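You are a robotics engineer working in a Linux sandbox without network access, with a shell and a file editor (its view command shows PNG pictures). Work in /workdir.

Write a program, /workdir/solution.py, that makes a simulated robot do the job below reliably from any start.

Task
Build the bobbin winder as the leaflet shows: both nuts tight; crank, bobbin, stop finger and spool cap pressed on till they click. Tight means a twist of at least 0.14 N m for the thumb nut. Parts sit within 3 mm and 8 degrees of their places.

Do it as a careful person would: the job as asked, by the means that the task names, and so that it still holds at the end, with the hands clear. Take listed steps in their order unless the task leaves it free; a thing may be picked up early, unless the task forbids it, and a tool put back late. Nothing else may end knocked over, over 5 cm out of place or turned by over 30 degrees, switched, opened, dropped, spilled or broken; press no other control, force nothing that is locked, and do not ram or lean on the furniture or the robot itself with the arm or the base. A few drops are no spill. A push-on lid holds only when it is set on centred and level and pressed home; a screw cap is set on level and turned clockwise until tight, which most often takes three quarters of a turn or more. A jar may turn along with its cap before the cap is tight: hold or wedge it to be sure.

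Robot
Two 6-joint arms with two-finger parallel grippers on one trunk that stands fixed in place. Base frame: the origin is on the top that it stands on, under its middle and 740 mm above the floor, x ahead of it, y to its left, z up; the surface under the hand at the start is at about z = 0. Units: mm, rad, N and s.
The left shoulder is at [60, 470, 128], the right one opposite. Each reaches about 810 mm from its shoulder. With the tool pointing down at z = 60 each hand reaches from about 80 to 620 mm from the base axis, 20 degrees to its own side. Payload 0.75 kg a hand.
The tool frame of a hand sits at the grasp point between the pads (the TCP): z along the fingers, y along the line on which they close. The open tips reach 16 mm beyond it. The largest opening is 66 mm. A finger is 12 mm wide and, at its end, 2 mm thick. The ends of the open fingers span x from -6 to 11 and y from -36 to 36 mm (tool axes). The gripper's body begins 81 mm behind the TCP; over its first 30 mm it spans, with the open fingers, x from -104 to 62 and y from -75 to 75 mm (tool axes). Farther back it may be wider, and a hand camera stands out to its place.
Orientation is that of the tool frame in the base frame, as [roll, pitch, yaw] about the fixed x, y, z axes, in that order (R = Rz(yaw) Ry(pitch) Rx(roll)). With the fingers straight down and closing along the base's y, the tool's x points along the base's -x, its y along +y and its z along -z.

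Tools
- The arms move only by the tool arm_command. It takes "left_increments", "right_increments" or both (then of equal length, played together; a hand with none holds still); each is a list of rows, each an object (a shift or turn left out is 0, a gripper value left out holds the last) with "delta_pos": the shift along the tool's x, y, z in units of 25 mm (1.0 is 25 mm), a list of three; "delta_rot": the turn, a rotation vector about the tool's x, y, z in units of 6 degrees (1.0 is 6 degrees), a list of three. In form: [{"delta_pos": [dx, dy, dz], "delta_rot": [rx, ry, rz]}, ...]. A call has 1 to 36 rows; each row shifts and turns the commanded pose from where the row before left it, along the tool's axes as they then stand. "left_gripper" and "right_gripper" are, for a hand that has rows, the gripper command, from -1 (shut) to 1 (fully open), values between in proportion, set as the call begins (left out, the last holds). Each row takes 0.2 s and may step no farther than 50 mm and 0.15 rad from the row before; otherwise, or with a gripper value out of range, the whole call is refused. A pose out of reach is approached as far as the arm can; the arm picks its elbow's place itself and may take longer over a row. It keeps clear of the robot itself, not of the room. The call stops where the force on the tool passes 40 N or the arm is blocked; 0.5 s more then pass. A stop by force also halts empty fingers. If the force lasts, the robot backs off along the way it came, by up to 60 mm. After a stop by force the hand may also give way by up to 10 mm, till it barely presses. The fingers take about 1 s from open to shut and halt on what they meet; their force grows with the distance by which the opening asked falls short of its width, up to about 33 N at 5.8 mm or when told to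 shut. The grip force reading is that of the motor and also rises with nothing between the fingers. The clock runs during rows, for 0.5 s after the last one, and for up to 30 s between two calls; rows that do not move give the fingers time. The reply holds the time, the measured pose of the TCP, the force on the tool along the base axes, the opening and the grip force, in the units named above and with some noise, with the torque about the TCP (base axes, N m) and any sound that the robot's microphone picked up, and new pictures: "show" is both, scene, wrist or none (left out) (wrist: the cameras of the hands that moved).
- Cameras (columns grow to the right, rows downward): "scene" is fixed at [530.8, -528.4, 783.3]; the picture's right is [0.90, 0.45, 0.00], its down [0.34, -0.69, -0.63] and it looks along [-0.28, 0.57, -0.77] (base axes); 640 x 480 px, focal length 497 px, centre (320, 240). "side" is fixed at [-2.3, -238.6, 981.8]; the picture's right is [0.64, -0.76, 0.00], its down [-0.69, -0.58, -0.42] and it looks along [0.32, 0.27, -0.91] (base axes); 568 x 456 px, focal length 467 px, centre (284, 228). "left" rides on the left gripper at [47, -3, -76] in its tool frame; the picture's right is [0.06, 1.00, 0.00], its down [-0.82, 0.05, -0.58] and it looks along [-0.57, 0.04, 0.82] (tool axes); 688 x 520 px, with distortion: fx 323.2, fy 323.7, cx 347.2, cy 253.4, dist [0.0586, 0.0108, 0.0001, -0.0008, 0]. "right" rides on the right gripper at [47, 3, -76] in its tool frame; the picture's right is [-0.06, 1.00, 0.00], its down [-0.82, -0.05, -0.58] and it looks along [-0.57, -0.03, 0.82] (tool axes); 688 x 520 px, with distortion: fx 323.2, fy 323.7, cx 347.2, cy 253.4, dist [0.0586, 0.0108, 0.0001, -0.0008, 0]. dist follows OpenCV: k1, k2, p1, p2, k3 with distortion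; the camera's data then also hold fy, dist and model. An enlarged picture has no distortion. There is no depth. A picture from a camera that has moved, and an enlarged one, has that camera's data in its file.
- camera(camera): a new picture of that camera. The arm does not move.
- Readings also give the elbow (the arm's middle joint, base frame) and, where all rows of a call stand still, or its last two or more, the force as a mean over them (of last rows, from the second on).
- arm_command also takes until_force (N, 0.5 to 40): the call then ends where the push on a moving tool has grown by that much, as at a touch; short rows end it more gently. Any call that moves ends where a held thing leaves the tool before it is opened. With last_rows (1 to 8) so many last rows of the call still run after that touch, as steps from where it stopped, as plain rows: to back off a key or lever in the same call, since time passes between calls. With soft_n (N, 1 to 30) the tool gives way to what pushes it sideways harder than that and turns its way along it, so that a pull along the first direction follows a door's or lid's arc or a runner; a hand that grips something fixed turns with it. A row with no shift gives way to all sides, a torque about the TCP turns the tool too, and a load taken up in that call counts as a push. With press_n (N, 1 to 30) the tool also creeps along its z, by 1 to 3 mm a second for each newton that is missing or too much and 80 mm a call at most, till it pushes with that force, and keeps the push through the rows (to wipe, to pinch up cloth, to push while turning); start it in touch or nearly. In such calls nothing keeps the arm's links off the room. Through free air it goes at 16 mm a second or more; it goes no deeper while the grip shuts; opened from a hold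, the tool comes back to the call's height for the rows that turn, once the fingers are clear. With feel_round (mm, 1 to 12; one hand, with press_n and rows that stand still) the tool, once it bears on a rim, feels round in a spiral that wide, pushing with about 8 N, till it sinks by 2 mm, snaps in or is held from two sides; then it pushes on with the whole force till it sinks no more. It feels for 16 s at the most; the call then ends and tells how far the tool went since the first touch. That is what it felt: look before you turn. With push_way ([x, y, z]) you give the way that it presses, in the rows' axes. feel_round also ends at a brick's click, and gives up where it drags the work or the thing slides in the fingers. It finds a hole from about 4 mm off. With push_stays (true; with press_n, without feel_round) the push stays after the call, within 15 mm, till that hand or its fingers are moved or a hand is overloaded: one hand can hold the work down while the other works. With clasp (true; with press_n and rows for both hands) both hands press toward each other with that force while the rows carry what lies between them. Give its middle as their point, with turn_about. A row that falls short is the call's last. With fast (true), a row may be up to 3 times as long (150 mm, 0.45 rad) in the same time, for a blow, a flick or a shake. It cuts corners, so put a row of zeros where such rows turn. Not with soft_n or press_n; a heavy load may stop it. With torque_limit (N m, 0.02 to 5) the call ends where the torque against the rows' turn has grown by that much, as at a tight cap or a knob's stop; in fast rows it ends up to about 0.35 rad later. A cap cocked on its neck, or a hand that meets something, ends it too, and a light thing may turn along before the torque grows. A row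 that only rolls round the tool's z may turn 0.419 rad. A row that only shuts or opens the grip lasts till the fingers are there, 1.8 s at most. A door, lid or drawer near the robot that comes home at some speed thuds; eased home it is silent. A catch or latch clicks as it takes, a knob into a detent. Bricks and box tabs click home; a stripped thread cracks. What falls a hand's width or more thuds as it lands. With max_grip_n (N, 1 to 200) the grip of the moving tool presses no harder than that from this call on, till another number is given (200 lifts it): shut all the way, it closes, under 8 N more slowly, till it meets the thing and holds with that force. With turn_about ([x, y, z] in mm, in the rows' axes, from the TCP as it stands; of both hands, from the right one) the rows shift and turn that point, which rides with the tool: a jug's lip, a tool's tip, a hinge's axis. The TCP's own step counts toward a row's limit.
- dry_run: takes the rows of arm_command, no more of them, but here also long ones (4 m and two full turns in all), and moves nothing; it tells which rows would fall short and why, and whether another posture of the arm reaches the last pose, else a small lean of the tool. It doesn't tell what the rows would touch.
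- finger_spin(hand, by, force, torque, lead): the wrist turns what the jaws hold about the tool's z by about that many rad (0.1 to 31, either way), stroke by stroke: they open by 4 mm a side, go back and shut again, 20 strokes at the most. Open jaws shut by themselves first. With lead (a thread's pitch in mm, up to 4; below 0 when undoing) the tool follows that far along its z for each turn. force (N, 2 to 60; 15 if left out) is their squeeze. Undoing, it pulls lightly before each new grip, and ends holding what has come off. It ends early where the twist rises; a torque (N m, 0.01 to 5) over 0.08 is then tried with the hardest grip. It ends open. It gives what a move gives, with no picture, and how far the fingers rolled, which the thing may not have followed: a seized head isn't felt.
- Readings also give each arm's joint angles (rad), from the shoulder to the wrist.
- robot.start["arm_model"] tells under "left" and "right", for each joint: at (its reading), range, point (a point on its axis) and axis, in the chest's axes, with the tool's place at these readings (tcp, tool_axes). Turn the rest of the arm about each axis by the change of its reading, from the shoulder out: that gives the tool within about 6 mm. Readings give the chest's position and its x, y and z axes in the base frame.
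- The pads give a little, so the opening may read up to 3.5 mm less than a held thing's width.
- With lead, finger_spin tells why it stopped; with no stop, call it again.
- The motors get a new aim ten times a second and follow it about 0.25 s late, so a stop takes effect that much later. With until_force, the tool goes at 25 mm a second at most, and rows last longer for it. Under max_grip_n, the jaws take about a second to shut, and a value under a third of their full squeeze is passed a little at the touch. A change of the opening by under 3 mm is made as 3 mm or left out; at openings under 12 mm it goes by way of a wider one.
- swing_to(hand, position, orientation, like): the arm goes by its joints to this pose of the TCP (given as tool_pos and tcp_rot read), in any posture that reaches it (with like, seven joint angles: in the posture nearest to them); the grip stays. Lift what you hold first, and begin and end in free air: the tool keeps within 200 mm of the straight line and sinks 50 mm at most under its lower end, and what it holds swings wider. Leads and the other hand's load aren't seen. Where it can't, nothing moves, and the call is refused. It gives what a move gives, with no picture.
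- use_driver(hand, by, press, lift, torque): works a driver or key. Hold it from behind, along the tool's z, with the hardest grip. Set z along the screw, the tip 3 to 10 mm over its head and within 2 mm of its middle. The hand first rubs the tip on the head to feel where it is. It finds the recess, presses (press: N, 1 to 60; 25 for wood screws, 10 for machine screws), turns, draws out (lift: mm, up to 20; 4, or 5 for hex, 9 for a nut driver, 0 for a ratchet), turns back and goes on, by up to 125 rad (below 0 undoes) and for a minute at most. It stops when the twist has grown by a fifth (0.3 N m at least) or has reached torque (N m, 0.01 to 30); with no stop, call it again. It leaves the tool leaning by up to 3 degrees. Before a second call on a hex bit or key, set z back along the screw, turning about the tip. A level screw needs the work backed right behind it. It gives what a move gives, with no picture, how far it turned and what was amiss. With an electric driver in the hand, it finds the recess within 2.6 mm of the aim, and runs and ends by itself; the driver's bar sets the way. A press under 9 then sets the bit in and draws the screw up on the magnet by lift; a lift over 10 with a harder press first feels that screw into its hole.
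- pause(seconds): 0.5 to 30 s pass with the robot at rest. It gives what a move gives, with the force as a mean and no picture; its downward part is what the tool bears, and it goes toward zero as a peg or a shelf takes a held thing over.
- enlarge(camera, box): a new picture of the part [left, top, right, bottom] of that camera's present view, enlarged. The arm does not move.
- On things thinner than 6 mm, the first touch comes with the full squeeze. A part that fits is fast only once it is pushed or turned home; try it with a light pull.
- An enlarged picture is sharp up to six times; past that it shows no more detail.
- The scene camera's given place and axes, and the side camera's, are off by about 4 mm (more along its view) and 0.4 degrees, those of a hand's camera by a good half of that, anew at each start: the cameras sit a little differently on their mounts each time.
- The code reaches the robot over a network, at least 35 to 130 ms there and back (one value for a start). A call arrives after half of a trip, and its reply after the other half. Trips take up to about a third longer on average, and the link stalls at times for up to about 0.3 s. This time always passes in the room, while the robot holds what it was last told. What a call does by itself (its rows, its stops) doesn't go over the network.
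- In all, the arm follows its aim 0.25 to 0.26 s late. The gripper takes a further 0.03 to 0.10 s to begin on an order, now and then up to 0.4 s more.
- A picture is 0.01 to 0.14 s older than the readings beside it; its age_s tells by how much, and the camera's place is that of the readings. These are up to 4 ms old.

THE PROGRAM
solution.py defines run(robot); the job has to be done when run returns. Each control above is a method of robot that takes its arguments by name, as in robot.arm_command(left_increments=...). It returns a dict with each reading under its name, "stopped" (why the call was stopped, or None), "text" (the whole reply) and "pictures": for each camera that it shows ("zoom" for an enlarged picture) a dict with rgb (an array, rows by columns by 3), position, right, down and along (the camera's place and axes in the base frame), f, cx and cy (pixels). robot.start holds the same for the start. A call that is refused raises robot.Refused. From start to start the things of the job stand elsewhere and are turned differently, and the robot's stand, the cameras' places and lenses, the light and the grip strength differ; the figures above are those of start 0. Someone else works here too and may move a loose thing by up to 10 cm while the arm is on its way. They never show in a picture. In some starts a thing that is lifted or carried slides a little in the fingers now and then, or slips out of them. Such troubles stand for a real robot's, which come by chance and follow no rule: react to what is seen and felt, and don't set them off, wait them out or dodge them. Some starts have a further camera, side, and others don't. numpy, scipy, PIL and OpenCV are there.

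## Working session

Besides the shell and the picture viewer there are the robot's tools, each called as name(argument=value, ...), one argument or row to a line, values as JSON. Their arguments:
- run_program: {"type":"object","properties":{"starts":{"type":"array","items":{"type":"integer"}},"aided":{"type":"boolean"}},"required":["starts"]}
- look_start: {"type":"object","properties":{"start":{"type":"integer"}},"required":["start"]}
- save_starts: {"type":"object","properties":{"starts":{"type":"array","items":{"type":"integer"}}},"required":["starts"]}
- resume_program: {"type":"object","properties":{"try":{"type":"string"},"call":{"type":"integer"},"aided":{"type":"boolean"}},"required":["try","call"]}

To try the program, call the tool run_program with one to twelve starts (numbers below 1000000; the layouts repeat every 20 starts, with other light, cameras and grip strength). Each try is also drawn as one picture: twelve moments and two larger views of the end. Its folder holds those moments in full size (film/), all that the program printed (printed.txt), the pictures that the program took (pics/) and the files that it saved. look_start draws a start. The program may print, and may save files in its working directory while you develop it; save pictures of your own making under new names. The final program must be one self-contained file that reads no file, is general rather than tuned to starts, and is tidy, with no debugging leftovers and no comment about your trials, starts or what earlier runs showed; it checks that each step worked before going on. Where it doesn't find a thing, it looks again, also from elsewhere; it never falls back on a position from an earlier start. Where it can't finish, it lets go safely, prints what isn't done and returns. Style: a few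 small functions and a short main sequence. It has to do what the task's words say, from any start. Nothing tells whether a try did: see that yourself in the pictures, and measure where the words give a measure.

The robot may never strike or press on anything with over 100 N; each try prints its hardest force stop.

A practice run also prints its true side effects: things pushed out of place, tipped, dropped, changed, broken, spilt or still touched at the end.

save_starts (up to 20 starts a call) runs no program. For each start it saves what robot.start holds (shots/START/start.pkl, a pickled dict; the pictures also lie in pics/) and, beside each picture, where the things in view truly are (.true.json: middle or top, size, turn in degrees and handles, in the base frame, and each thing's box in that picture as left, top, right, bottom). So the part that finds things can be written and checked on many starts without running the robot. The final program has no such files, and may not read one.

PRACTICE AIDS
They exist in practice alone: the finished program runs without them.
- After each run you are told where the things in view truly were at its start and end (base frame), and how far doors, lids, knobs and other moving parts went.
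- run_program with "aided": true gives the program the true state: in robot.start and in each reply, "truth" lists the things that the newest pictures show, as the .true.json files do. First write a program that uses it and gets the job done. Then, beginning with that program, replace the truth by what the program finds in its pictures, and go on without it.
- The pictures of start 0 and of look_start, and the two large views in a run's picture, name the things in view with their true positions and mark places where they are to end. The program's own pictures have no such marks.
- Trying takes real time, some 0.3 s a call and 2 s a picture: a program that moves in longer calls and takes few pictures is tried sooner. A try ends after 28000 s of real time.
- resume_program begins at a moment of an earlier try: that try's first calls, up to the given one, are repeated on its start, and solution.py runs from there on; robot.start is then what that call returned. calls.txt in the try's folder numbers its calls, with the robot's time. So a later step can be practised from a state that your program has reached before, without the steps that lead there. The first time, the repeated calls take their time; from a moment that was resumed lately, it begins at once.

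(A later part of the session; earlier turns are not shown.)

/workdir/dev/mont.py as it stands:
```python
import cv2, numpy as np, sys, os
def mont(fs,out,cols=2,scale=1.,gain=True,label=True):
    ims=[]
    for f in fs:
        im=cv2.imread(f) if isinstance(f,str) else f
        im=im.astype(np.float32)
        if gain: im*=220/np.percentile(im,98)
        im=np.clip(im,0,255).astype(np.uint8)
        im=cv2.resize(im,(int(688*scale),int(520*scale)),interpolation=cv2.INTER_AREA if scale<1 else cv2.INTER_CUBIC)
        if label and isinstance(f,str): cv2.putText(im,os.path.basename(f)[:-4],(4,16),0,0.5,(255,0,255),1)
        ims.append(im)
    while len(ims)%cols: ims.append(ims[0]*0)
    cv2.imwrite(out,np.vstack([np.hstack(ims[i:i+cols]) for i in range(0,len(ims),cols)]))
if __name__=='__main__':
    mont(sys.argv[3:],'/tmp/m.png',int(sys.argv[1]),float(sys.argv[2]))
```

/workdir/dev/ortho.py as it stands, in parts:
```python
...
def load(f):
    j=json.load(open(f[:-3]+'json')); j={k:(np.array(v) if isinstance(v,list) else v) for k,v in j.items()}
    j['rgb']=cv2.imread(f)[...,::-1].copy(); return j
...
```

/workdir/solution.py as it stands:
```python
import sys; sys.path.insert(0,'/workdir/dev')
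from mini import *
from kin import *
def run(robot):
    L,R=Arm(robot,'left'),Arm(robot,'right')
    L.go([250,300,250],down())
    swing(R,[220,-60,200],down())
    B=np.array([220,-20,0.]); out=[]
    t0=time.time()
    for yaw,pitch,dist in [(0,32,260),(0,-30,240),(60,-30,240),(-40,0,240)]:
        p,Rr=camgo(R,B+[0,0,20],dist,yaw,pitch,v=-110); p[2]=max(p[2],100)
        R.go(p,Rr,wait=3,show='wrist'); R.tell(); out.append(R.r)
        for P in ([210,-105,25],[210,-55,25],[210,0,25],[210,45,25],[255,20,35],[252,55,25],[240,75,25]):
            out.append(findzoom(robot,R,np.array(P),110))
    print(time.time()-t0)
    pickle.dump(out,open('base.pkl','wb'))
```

View /tmp/m.png

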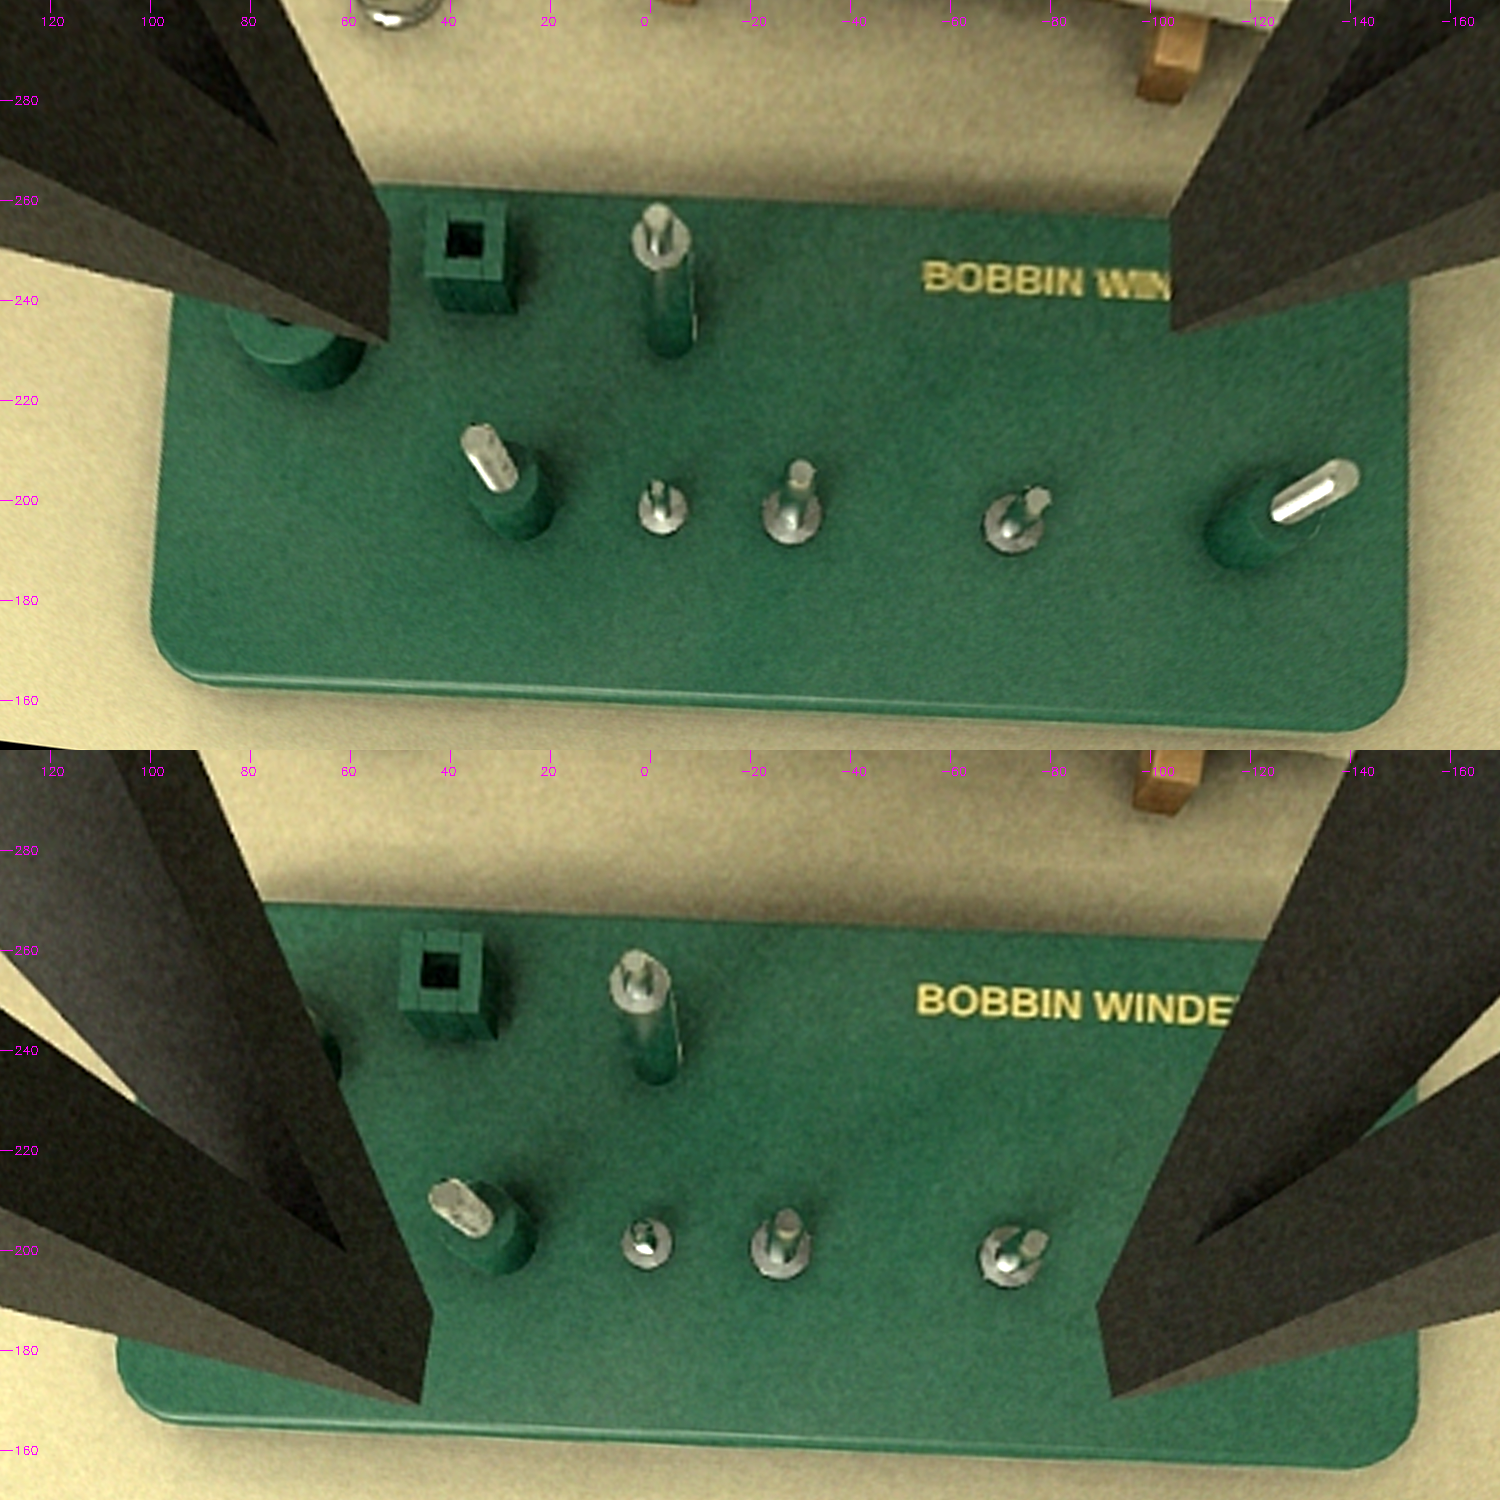

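```bash
mkdir -p /workdir/src; cd /workdir; cat > src/10_geom.py <<'E'
# ------------------------------------------------------------------ poses (4 x 4, mm)

UP = np.array([0.0, 0.0, 1.0])


def pose(at=(0, 0, 0), turn=(0, 0, 0)):
    """Pose from a position and a rotation vector or matrix."""
    T = np.eye(4)
    turn = np.asarray(turn, float)
    T[:3, :3] = turn if turn.ndim == 2 else cv2.Rodrigues(turn)[0]
    T[:3, 3] = at
    return T


def upright(x, y, z=0.0, yaw=0.0):
    return pose((x, y, z), (0, 0, yaw))


def inv(T):
    return pose(-T[:3, :3].T @ T[:3, 3], T[:3, :3].T)


def apply(T, points):
    return np.asarray(points, float) @ T[:3, :3].T + T[:3, 3]


def rotvec(R):
    return Rotation.from_matrix(R[:3, :3]).as_rotvec()


def nudged(T, step, pivot=None):
    """T shifted by step[:3] and turned by step[3:] about a pivot, in the outer frame."""
    pivot = T[:3, 3] if pivot is None else np.asarray(pivot, float)
    return pose(pivot + step[:3], step[3:]) @ pose(-pivot) @ T


def gap(A, B):
    """The step that nudges pose B onto pose A."""
    return np.r_[A[:3, 3] - B[:3, 3], rotvec(A[:3, :3] @ B[:3, :3].T)]


def yaw_of(T):
    return np.arctan2(T[1, 0], T[0, 0])


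def tilt_of(T):
    return np.arccos(np.clip(T[2, 2], -1, 1))


def wrap(angle):
    return (angle + np.pi) % (2 * np.pi) - np.pi


def unit(v):
    return v / np.maximum(norm(v, axis=-1, keepdims=True), 1e-9)
E
cat > dev/eng.py <<'E'
"""dev bundle tools: solids as (x,y,hx,hy,profile)"""
import numpy as np, cv2, json, pickle, glob, sys
from numpy.linalg import norm
from scipy.spatial.transform import Rotation
np.set_printoptions(precision=2, suppress=True, linewidth=200)
exec(open('/workdir/src/10_geom.py').read())
from ortho import load
class View:
    def __init__(s,pic):
        s.pic=pic; s.rgb=pic['rgb'].astype(np.float32); s.rgb*=150/np.percentile(s.rgb,90)
        R=np.stack([pic['right'],pic['down'],pic['along']],1)
        s.T=pose(pic['position'],Rotation.from_matrix(R).as_matrix())
        s.f=np.array([pic['f'],pic.get('fy',pic['f'])]); s.c=np.array([pic['cx'],pic['cy']])-HALF; s.k=np.array(pic.get('dist',np.zeros(5)))
    def pix(s,P,T=None):
        Q=apply(inv(s.T if T is None else T),P); u=Q[...,:2]/np.maximum(Q[...,2:],1); r2=(u*u).sum(-1,keepdims=True); k=s.k
        x,y=u[...,:1],u[...,1:]
        t=np.concatenate([2*k[2]*x*y+k[3]*(r2+2*x*x),k[2]*(r2+2*y*y)+2*k[3]*x*y],-1)
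        return s.c+s.f*(u*(1+k[0]*r2+k[1]*r2*r2)+t)
HALF=0.5
def samples(solid,eye,step=1.0,sil_only=False):
    """returns rows: sx,sy (box fractions), nx,ny, vertex index float; tangent"""
    x,y,hx,hy,prof=solid[:5]; prof=np.array(prof,float); out=[]
    seg=np.diff(prof,axis=0); sn=unit(np.stack([seg[:,1],-seg[:,0]],1))
    sn=np.vstack([[0,-1],sn,[0,1] if seg[-1,1]>0 else [-1,0] if seg[-1,1]==0 else sn[-1]])
    for k,(r,z) in enumerate(prof):
        rows=[]
        m=int(np.ceil(r*np.pi/2/step))
        for q in range(4):
            sx,sy=[(1,1),(-1,1),(-1,-1),(1,-1)][q]
            for a in (q+(np.arange(m)+.5)/max(m,1))*np.pi/2: rows.append([sx,sy,np.cos(a),np.sin(a)])
            L=2*(hx if q%2==0 else hy); n=int(L/step/2); a=(q+1)*np.pi/2
            for t in (np.arange(n)+.5)/max(n,1): rows.append([sx*(1-2*t) if q%2==0 else sx, sy if q%2==0 else sy*(1-2*t),np.cos(a),np.sin(a)])
        if not rows: continue
        rows=np.array(rows); rows=np.c_[rows,np.full(len(rows),k)]
        P=points(solid,rows); d=unit(eye-P); dr=(d[:,:2]*rows[:,2:4]).sum(1)
        f0=dr*sn[k,0]+d[:,2]*sn[k,1]; f1=dr*sn[k+1,0]+d[:,2]*sn[k+1,1]
        convex=sn[k,0]*sn[k+1,1]-sn[k,1]*sn[k+1,0]>0
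        vis=((f0>0)|(f1>0)) if convex else ((f0>0)&(f1>0))
        if sil_only: vis=(f0>0)!=(f1>0)
        out.append(np.c_[rows,-rows[:,3],rows[:,2],rows[:,0]*0][vis])
    for k in range(len(seg)):
        if seg[k,1]<2: continue
        n=int(seg[k,1]/step); t=k+(np.arange(n)+.5)/n
        if hx==0:
            e=eye[:2]-[x,y]; D=norm(e); c=(prof[k,0]-(eye[2]-prof[k,1])*sn[k+1,1]/sn[k+1,0])/D
            if abs(c)>=1: continue
            for sg in(-1,1):
                a=np.arctan2(e[1],e[0])+sg*np.arccos(c); tg=unit(np.array([seg[k,0]*np.cos(a),seg[k,0]*np.sin(a),seg[k,1]]))
                out.append(np.array([[0,0,np.cos(a),np.sin(a),u,*tg] for u in t]))
        elif prof[k,0]<1:
            for sx,sy in[(1,1),(-1,1),(-1,-1),(1,-1)]:
                if (eye[0]-x)*sx>hx or (eye[1]-y)*sy>hy: out.append(np.array([[sx,sy,sx*.707,sy*.707,u,0,0,1] for u in t]))
    return np.vstack(out)
def points(solid,rows):
    x,y,hx,hy,prof=solid[:5]; prof=np.array(prof,float); i=np.arange(len(prof))
    r=np.interp(rows[:,4],i,prof[:,0]); z=np.interp(rows[:,4],i,prof[:,1])
    return np.c_[x+rows[:,0]*hx+r*rows[:,2],y+rows[:,1]*hy+r*rows[:,3],z]
def hidden(P,eye,solids):
    H=np.zeros(len(P),bool); d=eye-P; L=norm(d,axis=1); d=d/L[:,None]; d[np.abs(d)<1e-9]=1e-9
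    for s in solids:
        x,y,hx,hy,prof=s[:5]
        if hx>40: continue
        for (r0,z0),(r1,z1) in zip(prof[:-1],prof[1:]):
            if z1<=z0: continue
            r=min(r0,r1)-0.15; o=P-[x,y,0]
            a,b=(z0+.1-o[:,2])/d[:,2],(z1-.1-o[:,2])/d[:,2]; lo,hi=np.minimum(a,b),np.maximum(a,b)
            if hx>0:
                for i,h in enumerate((hx+r,hy+r)):
                    a,b=(-h-o[:,i])/d[:,i],(h-o[:,i])/d[:,i]; lo=np.maximum(lo,np.minimum(a,b)); hi=np.minimum(hi,np.maximum(a,b))
            else:
                A=(d[:,:2]**2).sum(1); B=(o[:,:2]*d[:,:2]).sum(1); q=np.sqrt(np.maximum(B*B-A*((o[:,:2]**2).sum(1)-r*r),0))
                lo=np.maximum(lo,(-B-q)/A); hi=np.minimum(hi,(-B+q)/A)
            H|=(hi>np.maximum(lo,0.2))
    return H
def peaks(v,uv,n,R,blur=1.):
    d=np.arange(-R-3*blur,R+3*blur+.1,0.5); t=np.c_[-n[:,1],n[:,0]]
    pr=0
    for a in(-blur,0,blur):
        Q=(uv[:,None]+d[None,:,None]*n[:,None]+a*t[:,None]).astype(np.float32)
        pr=pr+cv2.remap(v.rgb,Q[...,0],Q[...,1],cv2.INTER_LINEAR,borderMode=cv2.BORDER_REPLICATE)/3
    from scipy.ndimage import gaussian_filter1d
    g=norm(gaussian_filter1d(pr,1.6*blur,axis=1,order=1),axis=2)*2*blur
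    a,b,c=g[:,:-2],g[:,1:-1],g[:,2:]
    pk=(b>a)&(b>=c); off=d[1:-1]+np.where(pk,0.25*(a-c)/np.minimum(a-2*b+c,-1e-6),0)
    return off,pk*b*b/(b*b+36)*np.sqrt(b/(g.max(1,keepdims=True)+1e-6))*(b>2)
def darkmask(v):
    g=cv2.GaussianBlur(v.rgb,(0,0),2); m=((g.max(2)<70)&(g[...,1]<g[...,0]*1.25)).astype(np.uint8)
    m=cv2.morphologyEx(m,cv2.MORPH_OPEN,np.ones((9,9)))
    return cv2.dilate(m,np.ones((13,13)))>0
def gather(v,T,solids,step,mask=None):
    eye=T[:3,3]; S=[]
    for i,s in enumerate(solids):
        rows=samples(s,eye,step*(2 if s[2]>30 else 1),sil_only=s[2]>30); P=points(s,rows); uv=v.pix(P,T)
        h,w=v.rgb.shape[:2]
        ok=(uv>6).all(1)&(uv<[w-6,h-6]).all(1)&~hidden(P,eye,solids)&(apply(inv(T),P)[:,2]>20)
        if mask is not None: ok[ok]&=~mask[uv[ok,1].astype(int),uv[ok,0].astype(int)]
        S.append(rows[ok])
    P=np.vstack([points(s,r) for s,r in zip(solids,S)]); tg=np.vstack(S)[:,5:8]
    uv=v.pix(P,T); t=unit(v.pix(P+.1*tg,T)-uv)
    return S,P,uv,np.c_[t[:,1],-t[:,0]]
def draw(v,T,solids,scale=1,step=1.,mask=None):
    S,P,uv,n=gather(v,T,solids,step,mask)
    im=cv2.resize(np.clip(v.rgb*1.4,0,255).astype(np.uint8)[...,::-1],None,fx=scale,fy=scale,interpolation=cv2.INTER_CUBIC)
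    for p in uv: cv2.circle(im,tuple((((p+.5)*scale-.5)*16).astype(int)),12,(255,0,255),-1,cv2.LINE_AA,4)
    return im
def bundle(groups,model,par,free,sched,poseprior=(30,.2),step=1.,verbose=True,dofs=range(6)):
    """groups: list of dict(T=camera pose in object frame, views=[View...], pivot); sched: list of sigma in mm"""
    for sg,dims in sched:
        fr=free if dims else []
        solids=model(par); nd=len(fr); n=nd+6*len(groups); blocks=[]
        for gi,g in enumerate(groups):
            for v in g['views']:
                T=g['T']@inv(g['views'][0].T)@v.T if g.get('rel') else g['T']
                if not hasattr(v,'mask'): v.mask=darkmask(v) if g.get('dark',True) else None
                S,P,uv,nn=gather(v,T,solids,step,v.mask)
                if len(P)<5: continue
                mmpx=norm(P-T[:3,3],axis=1).mean()/v.f[0]; s=max(sg/mmpx,0.7)
                off,w=peaks(v,uv,nn,min(3*s,60),blur=max(1,s/4))
                Jm=np.zeros((len(P),n))
                for k,name in enumerate(fr):
                    p2=dict(par); p2[name]+=.01; P2=np.vstack([points(s_,r) for s_,r in zip(model(p2),S)])
                    Jm[:,k]=((v.pix(P2,T)-uv)*nn).sum(1)/.01
                for k in dofs:
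                    e=np.zeros(6); e[k]=.01 if k<3 else 1e-4
                    Jm[:,nd+6*gi+k]=((v.pix(P,nudged(T,e))-uv)*nn).sum(1)/e[k]
                blocks.append((Jm,off,w,s))
        x=np.zeros(n); pr=np.r_[np.full(nd,1/2.**2),np.tile([poseprior[0]**-2]*3+[poseprior[1]**-2]*3,len(groups))]
        for it in range(8):
            H=np.diag(pr); b=np.zeros(n); q=[]
            for Jm,off,w,s in blocks:
                r=off-(Jm@x)[:,None]; W=w*np.exp(-r*r/2/s/s); W/=W.sum(1,keepdims=True)+.1
                ws=W.sum(1); H+=Jm.T@(Jm*ws[:,None])/s/s; b+=Jm.T@(W*off).sum(1)/s/s; q.append(ws.mean())
            x=np.linalg.solve(H,b)
        for k,name in enumerate(fr): par[name]+=x[k]
        for gi,g in enumerate(groups): g['T']=nudged(g['T'],x[nd+6*gi:nd+6*gi+6])
        if verbose: print(sg,np.round(np.mean(q),2),end='; ')
    if verbose: print()
    return np.array(q)
E
cat > dev/basefit.py <<'E'
from eng import *
from mont import mont
par=dict(R=14,H=14,b=1.,rx=-15,s1=-94,s2=51,wy=-47.5,iy=-3.5,py=22.5,px=21,qy=22.5,kx=32,ky=60,bx=19,by=94,
 sr=7.5,sh=36,tr=3,tt=58,ttr=1.8,tc=1.5,cr=6,ch=16,wr=3,wt=32,it=40,c2=5,pr=2,pt=29,ptr=1.,qr=5,qh=48,qr2=2.3,qt=57,kh=8,kz=30,ki=3.5,br=11,bh=28,bi=4,W=52,L=125)
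def model(p):
    g=type('o',(),p); H=g.H
    def pin(y,cr,r,t,tr): return (g.rx,y,0,0,[(cr,H),(cr,g.ch),(r,g.ch),(r,t-g.tc),(tr,t)])
    def stud(y): return (g.rx,y,0,0,[(g.sr,H),(g.sr,g.sh),(g.tr,g.sh),(g.tr,g.tt-g.tc),(g.ttr,g.tt)])
    return [(0,0,g.W-g.R,g.L-g.R,[(g.R-g.b,0),(g.R,g.b),(g.R,H-g.b),(g.R-g.b,H)]),stud(g.s1),stud(g.s2),pin(g.wy,g.cr,g.wr,g.wt,g.ttr),pin(g.iy,g.cr,g.wr,g.it,g.ttr),pin(g.py,g.c2,g.pr,g.pt,g.ptr),
      (g.px,g.qy,0,0,[(g.qr,H),(g.qr,g.qh),(g.qr2,g.qh),(g.qr2,g.qt-1),(g.qr2-1,g.qt)]),
      (g.kx,g.ky,g.kh,g.kh,[(0,H),(0,g.kz)]),(g.kx,g.ky,g.ki,g.ki,[(0,g.kz-.01),(0,g.kz)]),(g.bx,g.by,0,0,[(g.br,H),(g.br,g.bh),(g.bi,g.bh)])]
if __name__=='__main__':
    fs=sorted(glob.glob('runs/009_start0/pics/*.png'))
    G=[]
    for f in fs:
        if '000_' in f: continue
        v=View(load(f))
        if 'right' in f: G.append(dict(T=pose((-220,20,0))@v.T,views=[v],z=[]))
        else: G[-1]['z'].append(v)
    for f in sorted(glob.glob('runs/005_start0/pics/02*right.png')):
        v=View(load(f)); G.append(dict(T=pose((-220,20,0))@v.T,views=[v],z=[]))
    bundle(G,lambda p:model(p)[:1],par,['R','H'],[(8,0),(6,0),(4,0),(2,0),(1,1),(1,1),(.5,1)])
    print(par['R'],par['H'])
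    free=[k for k in par if k not in('W','L','b')]
    bundle(G,model,par,free,[(1.5,1),(1,1),(1,1),(.7,1),(.5,1)])
    for g in G: g['views']+=g['z']; g['rel']=1
    bundle(G,model,par,free,[(.7,1),(.5,1),(.4,1),(.3,1),(.2,1),(.15,1)])
    print({k:round(float(v),2) for k,v in par.items()})
    for g in G: print(gap(pose((220,-20,0))@g['T'],g['views'][0].T)*[1,1,1,57.3,57.3,57.3])
    pickle.dump(par,open('/tmp/basepar.pkl','wb'))
    mont([draw(G[i]['views'][j],G[i]['T']@inv(G[i]['views'][0].T)@G[i]['views'][j].T,model(par)) for i,j in[(1,0),(1,1),(1,3),(1,5),(2,5),(2,7)]],'/tmp/m.png',3,.9,gain=False)
E
cd /workdir; time PYTHONPATH=dev python3 dev/basefit.py
```

```text
Traceback (most recent call last):
  File "/workdir/dev/basefit.py", line 1, in <module>
    from eng import *
  File "/workdir/dev/eng.py", line 2, in <module>
    import numpy as np, cv2, json, pickle, glob, sys
ModuleNotFoundError: No module named 'cv2'

real	0m0.251s
user	0m0.233s
sys	0m0.065s
```

View /tmp/m.png

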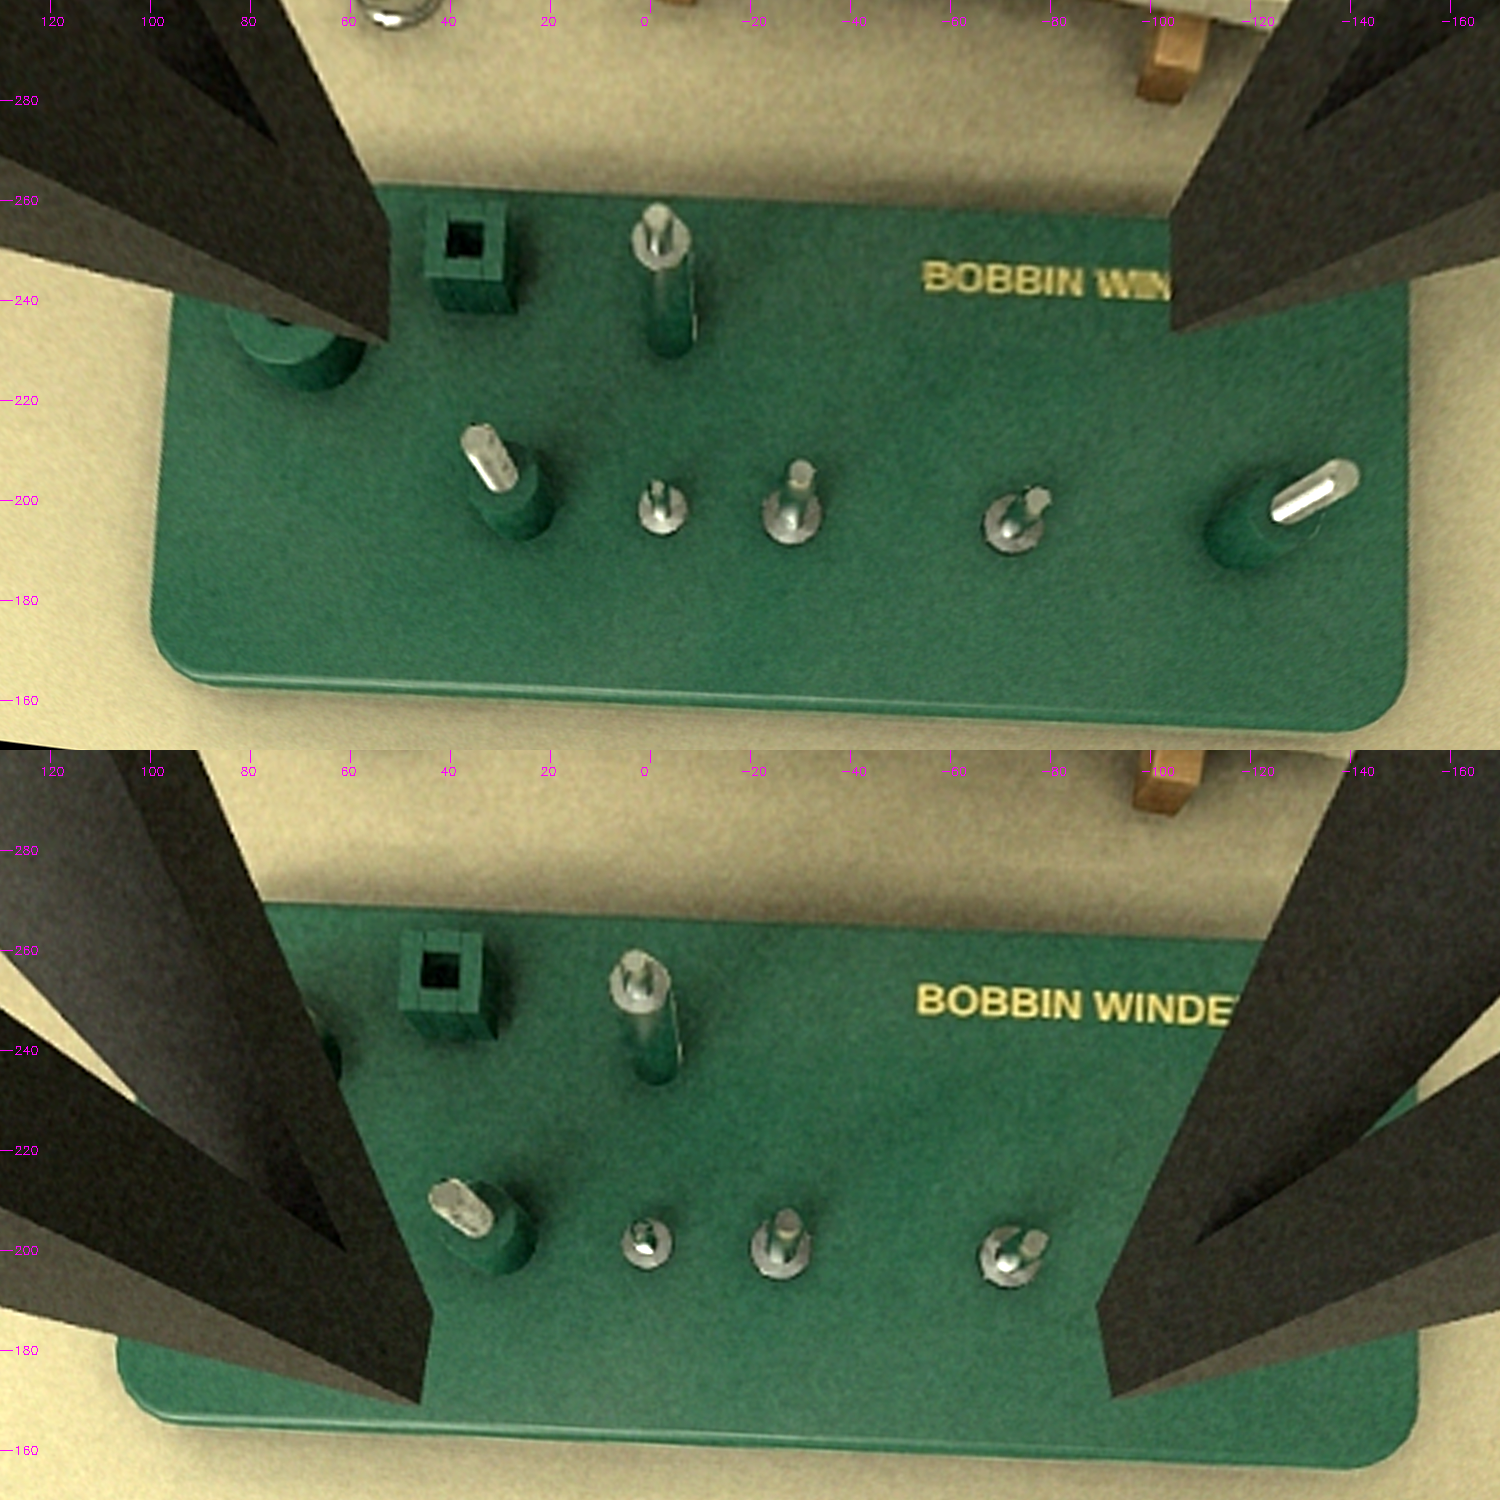

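```bash
cd /workdir; time python3 dev/basefit.py
```

```text
8 0.93; 6 0.93; 4 0.93; 2 0.9; 1 0.85; 1 0.85; 0.5 0.81; 
15.228039866615985 12.44363887243286
1.5 0.83; 1 0.81; 1 0.83; 0.7 0.81; 0.5 0.79; 
0.7 0.89; 0.5 0.88; 0.4 0.87; 0.3 0.86; 0.2 0.84; 0.15 0.81; 
{'R': 14.14, 'H': 1.82, 'b': 1.0, 'rx': -13.7, 's1': -90.82, 's2': 52.41, 'wy': -45.4, 'iy': -1.62, 'py': 23.98, 'px': 22.66, 'qy': 23.98, 'kx': 32.73, 'ky': 62.49, 'bx': 18.62, 'by': 95.73, 'sr': 6.97, 'sh': 20.36, 'tr': 2.97, 'tt': 44.25, 'ttr': 2.03, 'tc': 1.37, 'cr': 5.71, 'ch': 3.89, 'wr': 2.99, 'wt': 20.01, 'it': 29.09, 'c2': 4.69, 'pr': 1.98, 'pt': 17.98, 'ptr': 1.04, 'qr': 5.0, 'qh': 36.11, 'qr2': 2.5, 'qt': 44.2, 'kh': 7.36, 'kz': 15.95, 'ki': 3.48, 'br': 11.04, 'bh': 15.45, 'bi': 3.27, 'W': 52.0, 'L': 125.0}
[ -5.45   7.13 -21.06  -0.54  -2.69   0.84]
[ -7.07   5.78 -14.9    0.13  -2.92   3.26]
[ -3.25   6.01 -12.63  -0.11  -3.33   3.36]
[ -4.6    4.54 -16.73  -0.15  -2.95   2.17]
[ -2.51   3.9  -16.49  -0.03  -3.14   2.33]
[ -4.96   3.74 -14.4   -0.03  -3.33   2.79]
[ -6.76   3.4  -21.44  -0.17  -3.78   2.12]
[ -5.4    4.42 -15.58  -0.09  -2.18   3.55]
real	0m24.658s
user	0m27.083s
sys	0m0.500s
```

```bash
cd /workdir; python3 - <<'E'
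import re
s=open('dev/basefit.py').read()
a=s.index('par=dict'); b=s.index('def model')
s=s[:a]+"""par=dict(R=14,H=16,b=1.,rx=-14,s1=-91,s2=52.4,wy=-45.4,iy=-1.6,py=24,px=22.6,qy=24,kx=32.7,ky=62.5,bx=18.6,by=95.7,
 sr=7,sh=34.5,tr=3,tt=58,ttr=2,tc=1.4,cr=5.7,ch=18,wr=3,wt=34,it=43,c2=4.7,pr=2,pt=32,ptr=1.,qr=5,qh=50,qr2=2.5,qt=58,kh=7.4,kz=30,ki=3.5,br=11,bh=30,bi=3.3,W=52,L=125,z0=0,b0=1)
"""+s[b:]
s=s.replace("[(g.R-g.b,0),(g.R,g.b),","[(g.R-g.b0,g.z0),(g.R,g.z0+g.b0),")
s=s.replace("['R','H'],[","['R'],[").replace("not in('W','L','b')","not in('W','L','H','b0')")
open('dev/basefit.py','w').write(s)
E
python3 dev/basefit.py
```

```text
8 0.93; 6 0.93; 4 0.93; 2 0.9; 1 0.85; 1 0.85; 0.5 0.8; 
14.417341691320173 16
1.5 0.81; 1 0.77; 1 0.79; 0.7 0.74; 0.5 0.69; 
0.7 0.86; 0.5 0.85; 0.4 0.84; 0.3 0.82; 0.2 0.79; 0.15 0.76; 
{'R': 14.22, 'H': 16.0, 'b': 1.83, 'rx': -14.07, 's1': -90.34, 's2': 52.2, 'wy': -45.15, 'iy': -1.6, 'py': 23.89, 'px': 22.08, 'qy': 23.89, 'kx': 32.15, 'ky': 62.17, 'bx': 18.07, 'by': 95.32, 'sr': 6.92, 'sh': 34.56, 'tr': 2.98, 'tt': 53.36, 'ttr': 2.02, 'tc': 1.5, 'cr': 5.68, 'ch': 18.12, 'wr': 2.97, 'wt': 34.25, 'it': 43.27, 'c2': 4.66, 'pr': 1.97, 'pt': 32.26, 'ptr': 1.03, 'qr': 4.98, 'qh': 50.15, 'qr2': 2.5, 'qt': 58.25, 'kh': 7.32, 'kz': 30.12, 'ki': 3.44, 'br': 10.98, 'bh': 29.64, 'bi': 3.27, 'W': 52.0, 'L': 125.0, 'z0': 12.05, 'b0': 1.0}
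[-6.77  7.11 -7.8  -0.54 -2.83  0.84]
[-15.86  -8.36  -9.83   2.21  -5.57   5.11]
[-3.22  6.82  1.17 -0.18 -3.3   3.36]
[-5.63  4.24 -3.74 -0.14 -3.18  2.2 ]
[-14.14 -20.17  -6.58   4.53  -5.95   3.68]
[-4.65  3.71 -0.8  -0.02 -3.19  2.79]
[-7.41  3.42 -8.47 -0.18 -3.94  2.12]
[-6.92  4.22 -4.45 -0.23 -3.01  3.65]
```

View /tmp/m.png

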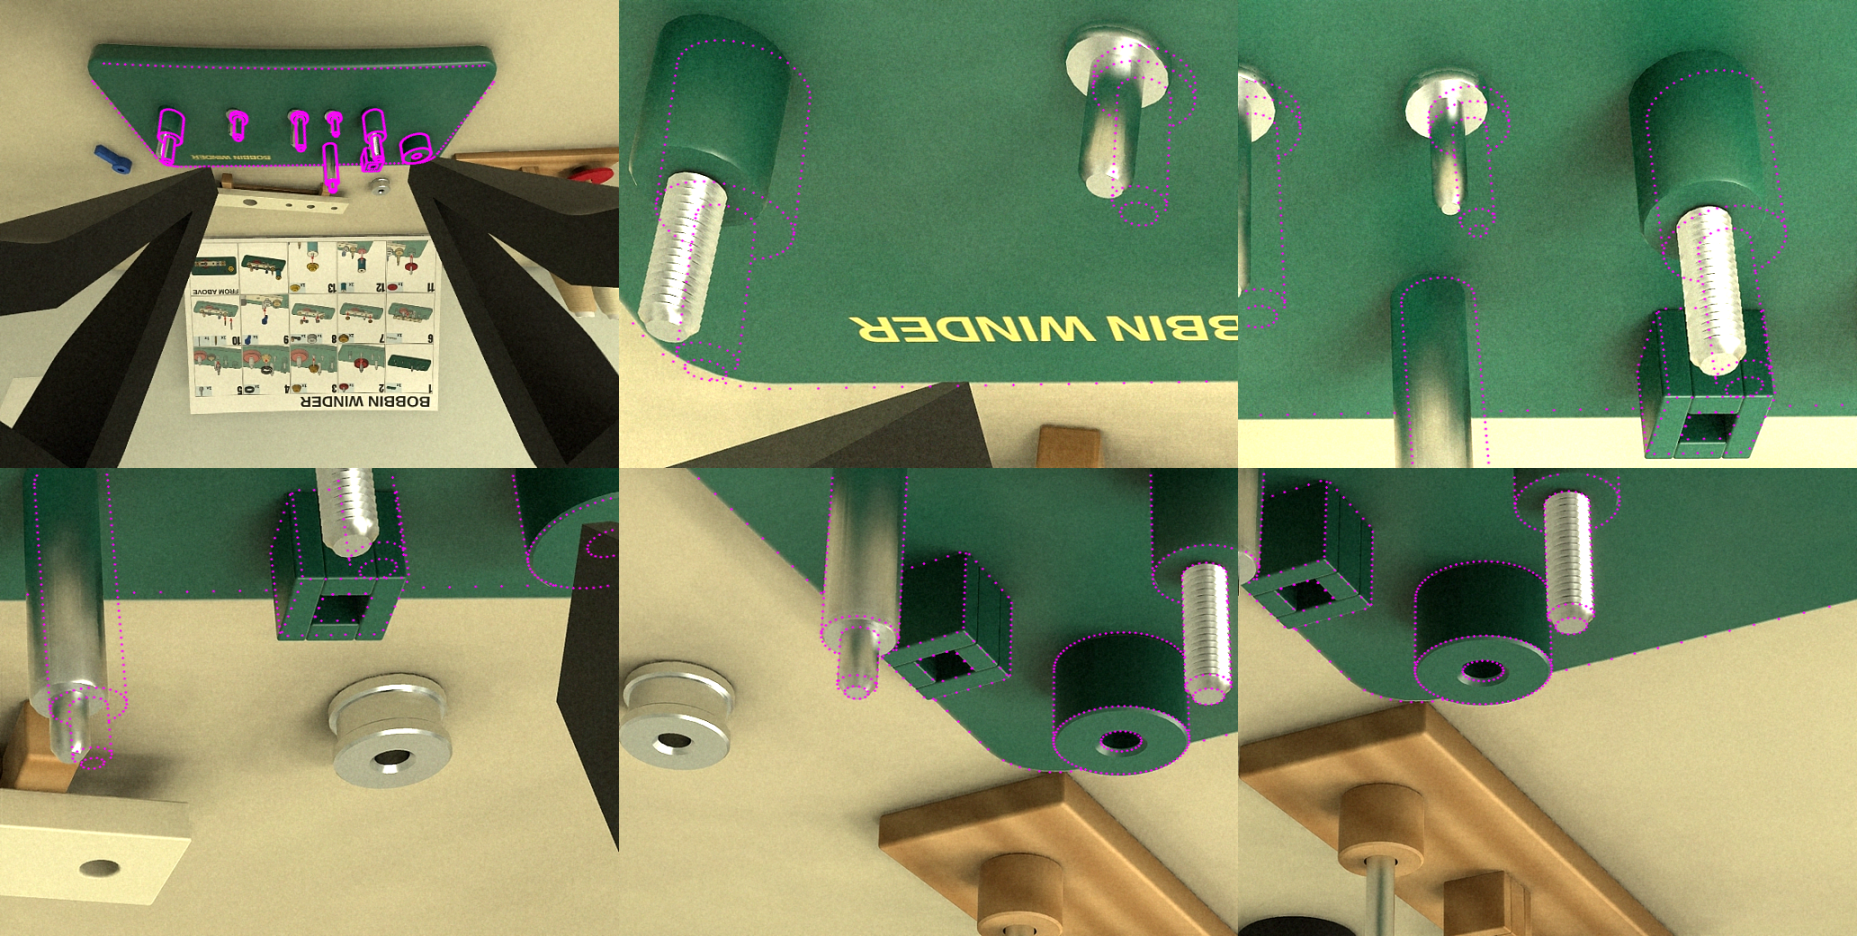

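```bash
cd /workdir; python3 - <<'E'
s=open('dev/basefit.py').read()
s=s.replace("T=pose((-220,20,0))@v.T","T=pose((-220,20,0))@nudged(v.T,np.array([-5,4,-2,0,-.054,.05]))")
s=s.replace("tt=58","tt=53.4").replace("[(8,0),(6,0),(4,0),(2,0)","[(3,0),(2,0),(2,0)").replace("'H','b0')","'z0','b0')").replace("b=1.,","b=1.8,").replace("s1=-91","s1=-90.4")
open('dev/basefit.py','w').write(s)
E
python3 dev/basefit.py; sed -i 's/^HALF=0.5/HALF=0.0/' dev/eng.py;  python3 dev/basefit.py | head -5; sed -i 's/^HALF=0.0/HALF=0.5/' dev/eng.py
```

```text
3 0.92; 2 0.92; 2 0.92; 1 0.9; 1 0.9; 0.5 0.88; 
14.40653078165224 16
1.5 0.88; 1 0.86; 1 0.86; 0.7 0.84; 0.5 0.81; 
0.7 0.9; 0.5 0.89; 0.4 0.88; 0.3 0.87; 0.2 0.85; 0.15 0.83; 
{'R': 14.5, 'H': 14.54, 'b': 2.21, 'rx': -14.06, 's1': -90.0, 's2': 52.11, 'wy': -44.95, 'iy': -1.51, 'py': 23.9, 'px': 21.98, 'qy': 23.89, 'kx': 32.02, 'ky': 62.14, 'bx': 18.0, 'by': 95.14, 'sr': 6.92, 'sh': 32.95, 'tr': 2.97, 'tt': 51.61, 'ttr': 2.02, 'tc': 1.62, 'cr': 5.66, 'ch': 16.56, 'wr': 2.98, 'wt': 32.58, 'it': 41.58, 'c2': 4.66, 'pr': 1.97, 'pt': 30.54, 'ptr': 1.03, 'qr': 4.96, 'qh': 48.54, 'qr2': 2.48, 'qt': 56.58, 'kh': 7.32, 'kz': 28.45, 'ki': 3.45, 'br': 10.96, 'bh': 27.99, 'bi': 3.25, 'W': 52.0, 'L': 125.0, 'z0': 0.0, 'b0': 1.0}
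[ -7.03   7.03 -10.03  -0.51  -2.85   0.83]
[-5.76  5.8  -2.91  0.14 -2.76  3.26]
[-3.01  7.26 -1.04 -0.15 -3.31  3.37]
[-5.62  4.08 -5.91 -0.11 -3.2   2.2 ]
[-2.26  4.   -5.27 -0.06 -3.09  2.33]
[-4.52  3.84 -2.87 -0.05 -3.21  2.79]
[ -7.23   3.51 -10.43  -0.19  -3.91   2.12]
[-4.46  5.24 -3.8  -0.22 -2.13  3.34]
3 0.93; 2 0.92; 2 0.92; 1 0.9; 1 0.9; 0.5 0.88; 
14.454284781251506 16
1.5 0.88; 1 0.86; 1 0.86; 0.7 0.84; 0.5 0.81; 
0.7 0.9; 0.5 0.89; 0.4 0.88; 0.3 0.87; 0.2 0.85; 0.15 0.83; 
{'R': 14.48, 'H': 14.63, 'b': 2.15, 'rx': -14.03, 's1': -89.98, 's2': 52.16, 'wy': -44.91, 'iy': -1.47, 'py': 23.94, 'px': 22.01, 'qy': 23.93, 'kx': 32.06, 'ky': 62.18, 'bx': 18.04, 'by': 95.19, 'sr': 6.92, 'sh': 33.04, 'tr': 2.97, 'tt': 51.71, 'ttr': 2.02, 'tc': 1.59, 'cr': 5.67, 'ch': 16.65, 'wr': 2.98, 'wt': 32.67, 'it': 41.67, 'c2': 4.66, 'pr': 1.97, 'pt': 30.68, 'ptr': 1.02, 'qr': 4.96, 'qh': 48.63, 'qr2': 2.48, 'qt': 56.69, 'kh': 7.32, 'kz': 28.56, 'ki': 3.45, 'br': 10.96, 'bh': 28.1, 'bi': 3.25, 'W': 52.0, 'L': 125.0, 'z0': 0.0, 'b0': 1.0}
```

```bash
cd /workdir
python3 - <<'E'
import cv2,numpy as np
ims=[cv2.resize(cv2.imread(f'/workdir/shots/{i}/pics/000_{"left" if i%2 else "right"}.png'),(378,286),interpolation=cv2.INTER_AREA) for i in range(20)]
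cv2.imwrite('/tmp/m.png',np.vstack([np.hstack(ims[r*5:r*5+5]) for r in range(4)]))
import pickle
for i in range(20):
    d=pickle.load(open(f'/workdir/shots/{i}/start.pkl','rb')); p=d['pictures']
    print(i,d['left_tool_pos'],d['right_tool_pos'],d['chest position'],[(k,v['rgb'].shape[:2],v['f']) for k,v in p.items() if k in('left','right','scene')],p['left']['dist'][:2],p['scene']['position'].round(), 'side' in p, d['arm_model']['left']['point'][0])
E
```

```text
0 [326.7, 137.3, 213.6] [276.8, -87.2, 273.1] [-0.2, -0.0, 128.1] [('scene', (480, 640), 497.4), ('right', (520, 688), 323.2), ('left', (520, 688), 323.2)] [0.0586 0.0108] [ 531. -528.  783.] True [60.0, 470.0, -48.0]
1 [326.8, 136.9, 253.7] [337.7, -108.1, 233.7] [0.1, -0.2, 128.2] [('scene', (480, 640), 648.2), ('right', (520, 688), 323.2), ('left', (520, 688), 323.2)] [0.0586 0.0108] [-184.  724. 1148.] True [60.0, 470.0, -48.0]
2 [353.3, 25.3, 211.4] [289.5, -203.5, 277.4] [0.2, -0.1, 128.1] [('scene', (480, 640), 571.1), ('right', (520, 688), 323.2), ('left', (520, 688), 323.2)] [0.0586 0.0108] [-219.  421.  750.] True [60.0, 470.0, -48.0]
3 [348.0, 66.3, 212.1] [397.5, -278.7, 234.9] [-0.1, 0.1, 127.9] [('scene', (480, 640), 519.6), ('right', (520, 688), 323.2), ('left', (520, 688), 323.2)] [0.0586 0.0108] [ 55. 543. 831.] True [60.0, 470.0, -48.0]
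4 [346.7, 234.3, 253.3] [283.4, -60.9, 212.5] [-0.0, 0.1, 128.1] [('scene', (480, 640), 637.9), ('right', (520, 688), 323.2), ('left', (520, 688), 323.2)] [0.0586 0.0108] [-310.  622.  704.] True [60.0, 470.0, -48.0]
5 [353.8, 284.0, 214.8] [347.0, -72.3, 212.8] [0.1, 0.1, 128.0] [('scene', (480, 640), 639.1), ('right', (520, 688), 323.2), ('left', (520, 688), 323.2)] [0.0586 0.0108] [-257.  519.  759.] True [60.0, 470.0, -48.0]
6 [335.8, 112.6, 213.0] [379.3, -232.7, 214.0] [-0.0, 0.3, 127.9] [('scene', (480, 640), 659.4), ('right', (520, 688), 323.2), ('left', (520, 688), 323.2)] [0.0586 0.0108] [-256. -568.  729.] True [60.0, 470.0, -48.0]
7 [346.6, 234.8, 242.0] [349.5, -58.9, 211.6] [0.0, 0.2, 127.9] [('scene', (480, 640), 499.3), ('right', (520, 688), 323.2), ('left', (520, 688), 323.2)] [0.0586 0.0108] [ 72. 703. 848.] True [60.0, 470.0, -48.0]
8 [290.0, 4.3, 212.1] [359.2, -320.0, 261.2] [0.1, -0.1, 128.1] [('scene', (480, 640), 525.6), ('right', (520, 688), 323.2), ('left', (520, 688), 323.2)] [0.0586 0.0108] [-278.  399.  940.] True [60.0, 470.0, -48.0]
9 [346.3, 76.3, 212.5] [291.5, -201.6, 270.5] [0.0, 0.0, 128.0] [('scene', (480, 640), 461.0), ('right', (520, 688), 323.2), ('left', (520, 688), 323.2)] [0.0586 0.0108] [464. 531. 870.] True [60.0, 470.0, -48.0]
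10 [285.6, 210.6, 314.3] [352.9, -32.5, 211.5] [0.2, -0.1, 127.9] [('scene', (480, 640), 462.2), ('right', (520, 688), 323.2), ('left', (520, 688), 323.2)] [0.0586 0.0108] [595. 620. 753.] True [60.0, 470.0, -48.0]
11 [292.3, 299.6, 326.9] [395.9, -470.2, 204.1] [-0.1, 0.0, 127.8] [('scene', (480, 640), 574.6), ('right', (520, 688), 323.2), ('left', (520, 688), 323.2)] [0.0586 0.0108] [-220. -494.  927.] True [60.0, 470.0, -48.0]
12 [352.7, 225.9, 235.1] [336.2, -111.6, 212.9] [-0.1, 0.1, 127.9] [('scene', (480, 640), 544.1), ('right', (520, 688), 323.2), ('left', (520, 688), 323.2)] [0.0586 0.0108] [-346.  421.  759.] True [60.0, 470.0, -48.0]
13 [312.0, 168.2, 237.4] [334.9, -115.6, 213.3] [0.0, 0.0, 127.9] [('scene', (480, 640), 643.0), ('right', (520, 688), 323.2), ('left', (520, 688), 323.2)] [0.0586 0.0108] [-277.  514.  843.] True [60.0, 470.0, -48.0]
14 [377.8, 180.8, 213.6] [326.6, -135.7, 257.1] [-0.1, -0.1, 128.1] [('scene', (480, 640), 493.6), ('right', (520, 688), 323.2), ('left', (520, 688), 323.2)] [0.0586 0.0108] [-307. -468.  684.] True [60.0, 470.0, -48.0]
15 [349.0, 231.0, 254.7] [281.9, -69.1, 250.7] [0.1, 0.1, 127.9] [('scene', (480, 640), 594.7), ('right', (520, 688), 323.2), ('left', (520, 688), 323.2)] [0.0586 0.0108] [-308.  507.  731.] True [60.0, 470.0, -48.0]
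16 [281.9, 215.4, 320.2] [349.0, -58.0, 212.8] [-0.1, 0.0, 128.1] [('scene', (480, 640), 570.3), ('right', (520, 688), 323.2), ('left', (520, 688), 323.2)] [0.0586 0.0108] [295. 908. 652.] True [60.0, 470.0, -48.0]
17 [389.8, 327.0, 242.3] [352.1, -42.2, 211.4] [0.1, -0.0, 128.0] [('scene', (480, 640), 553.1), ('right', (520, 688), 323.2), ('left', (520, 688), 323.2)] [0.0586 0.0108] [-304.  474.  751.] True [60.0, 470.0, -48.0]
18 [321.2, 149.9, 254.6] [341.3, -92.8, 213.5] [-0.2, -0.1, 127.7] [('scene', (480, 640), 659.4), ('right', (520, 688), 323.2), ('left', (520, 688), 323.2)] [0.0586 0.0108] [-246.  693. 1167.] True [60.0, 470.0, -48.0]
19 [392.5, 354.8, 242.4] [289.8, -3.2, 211.5] [0.2, -0.0, 128.0] [('scene', (480, 640), 525.0), ('right', (520, 688), 323.2), ('left', (520, 688), 323.2)] [0.0586 0.0108] [-15. 715. 800.] True [60.0, 470.0, -48.0]
```

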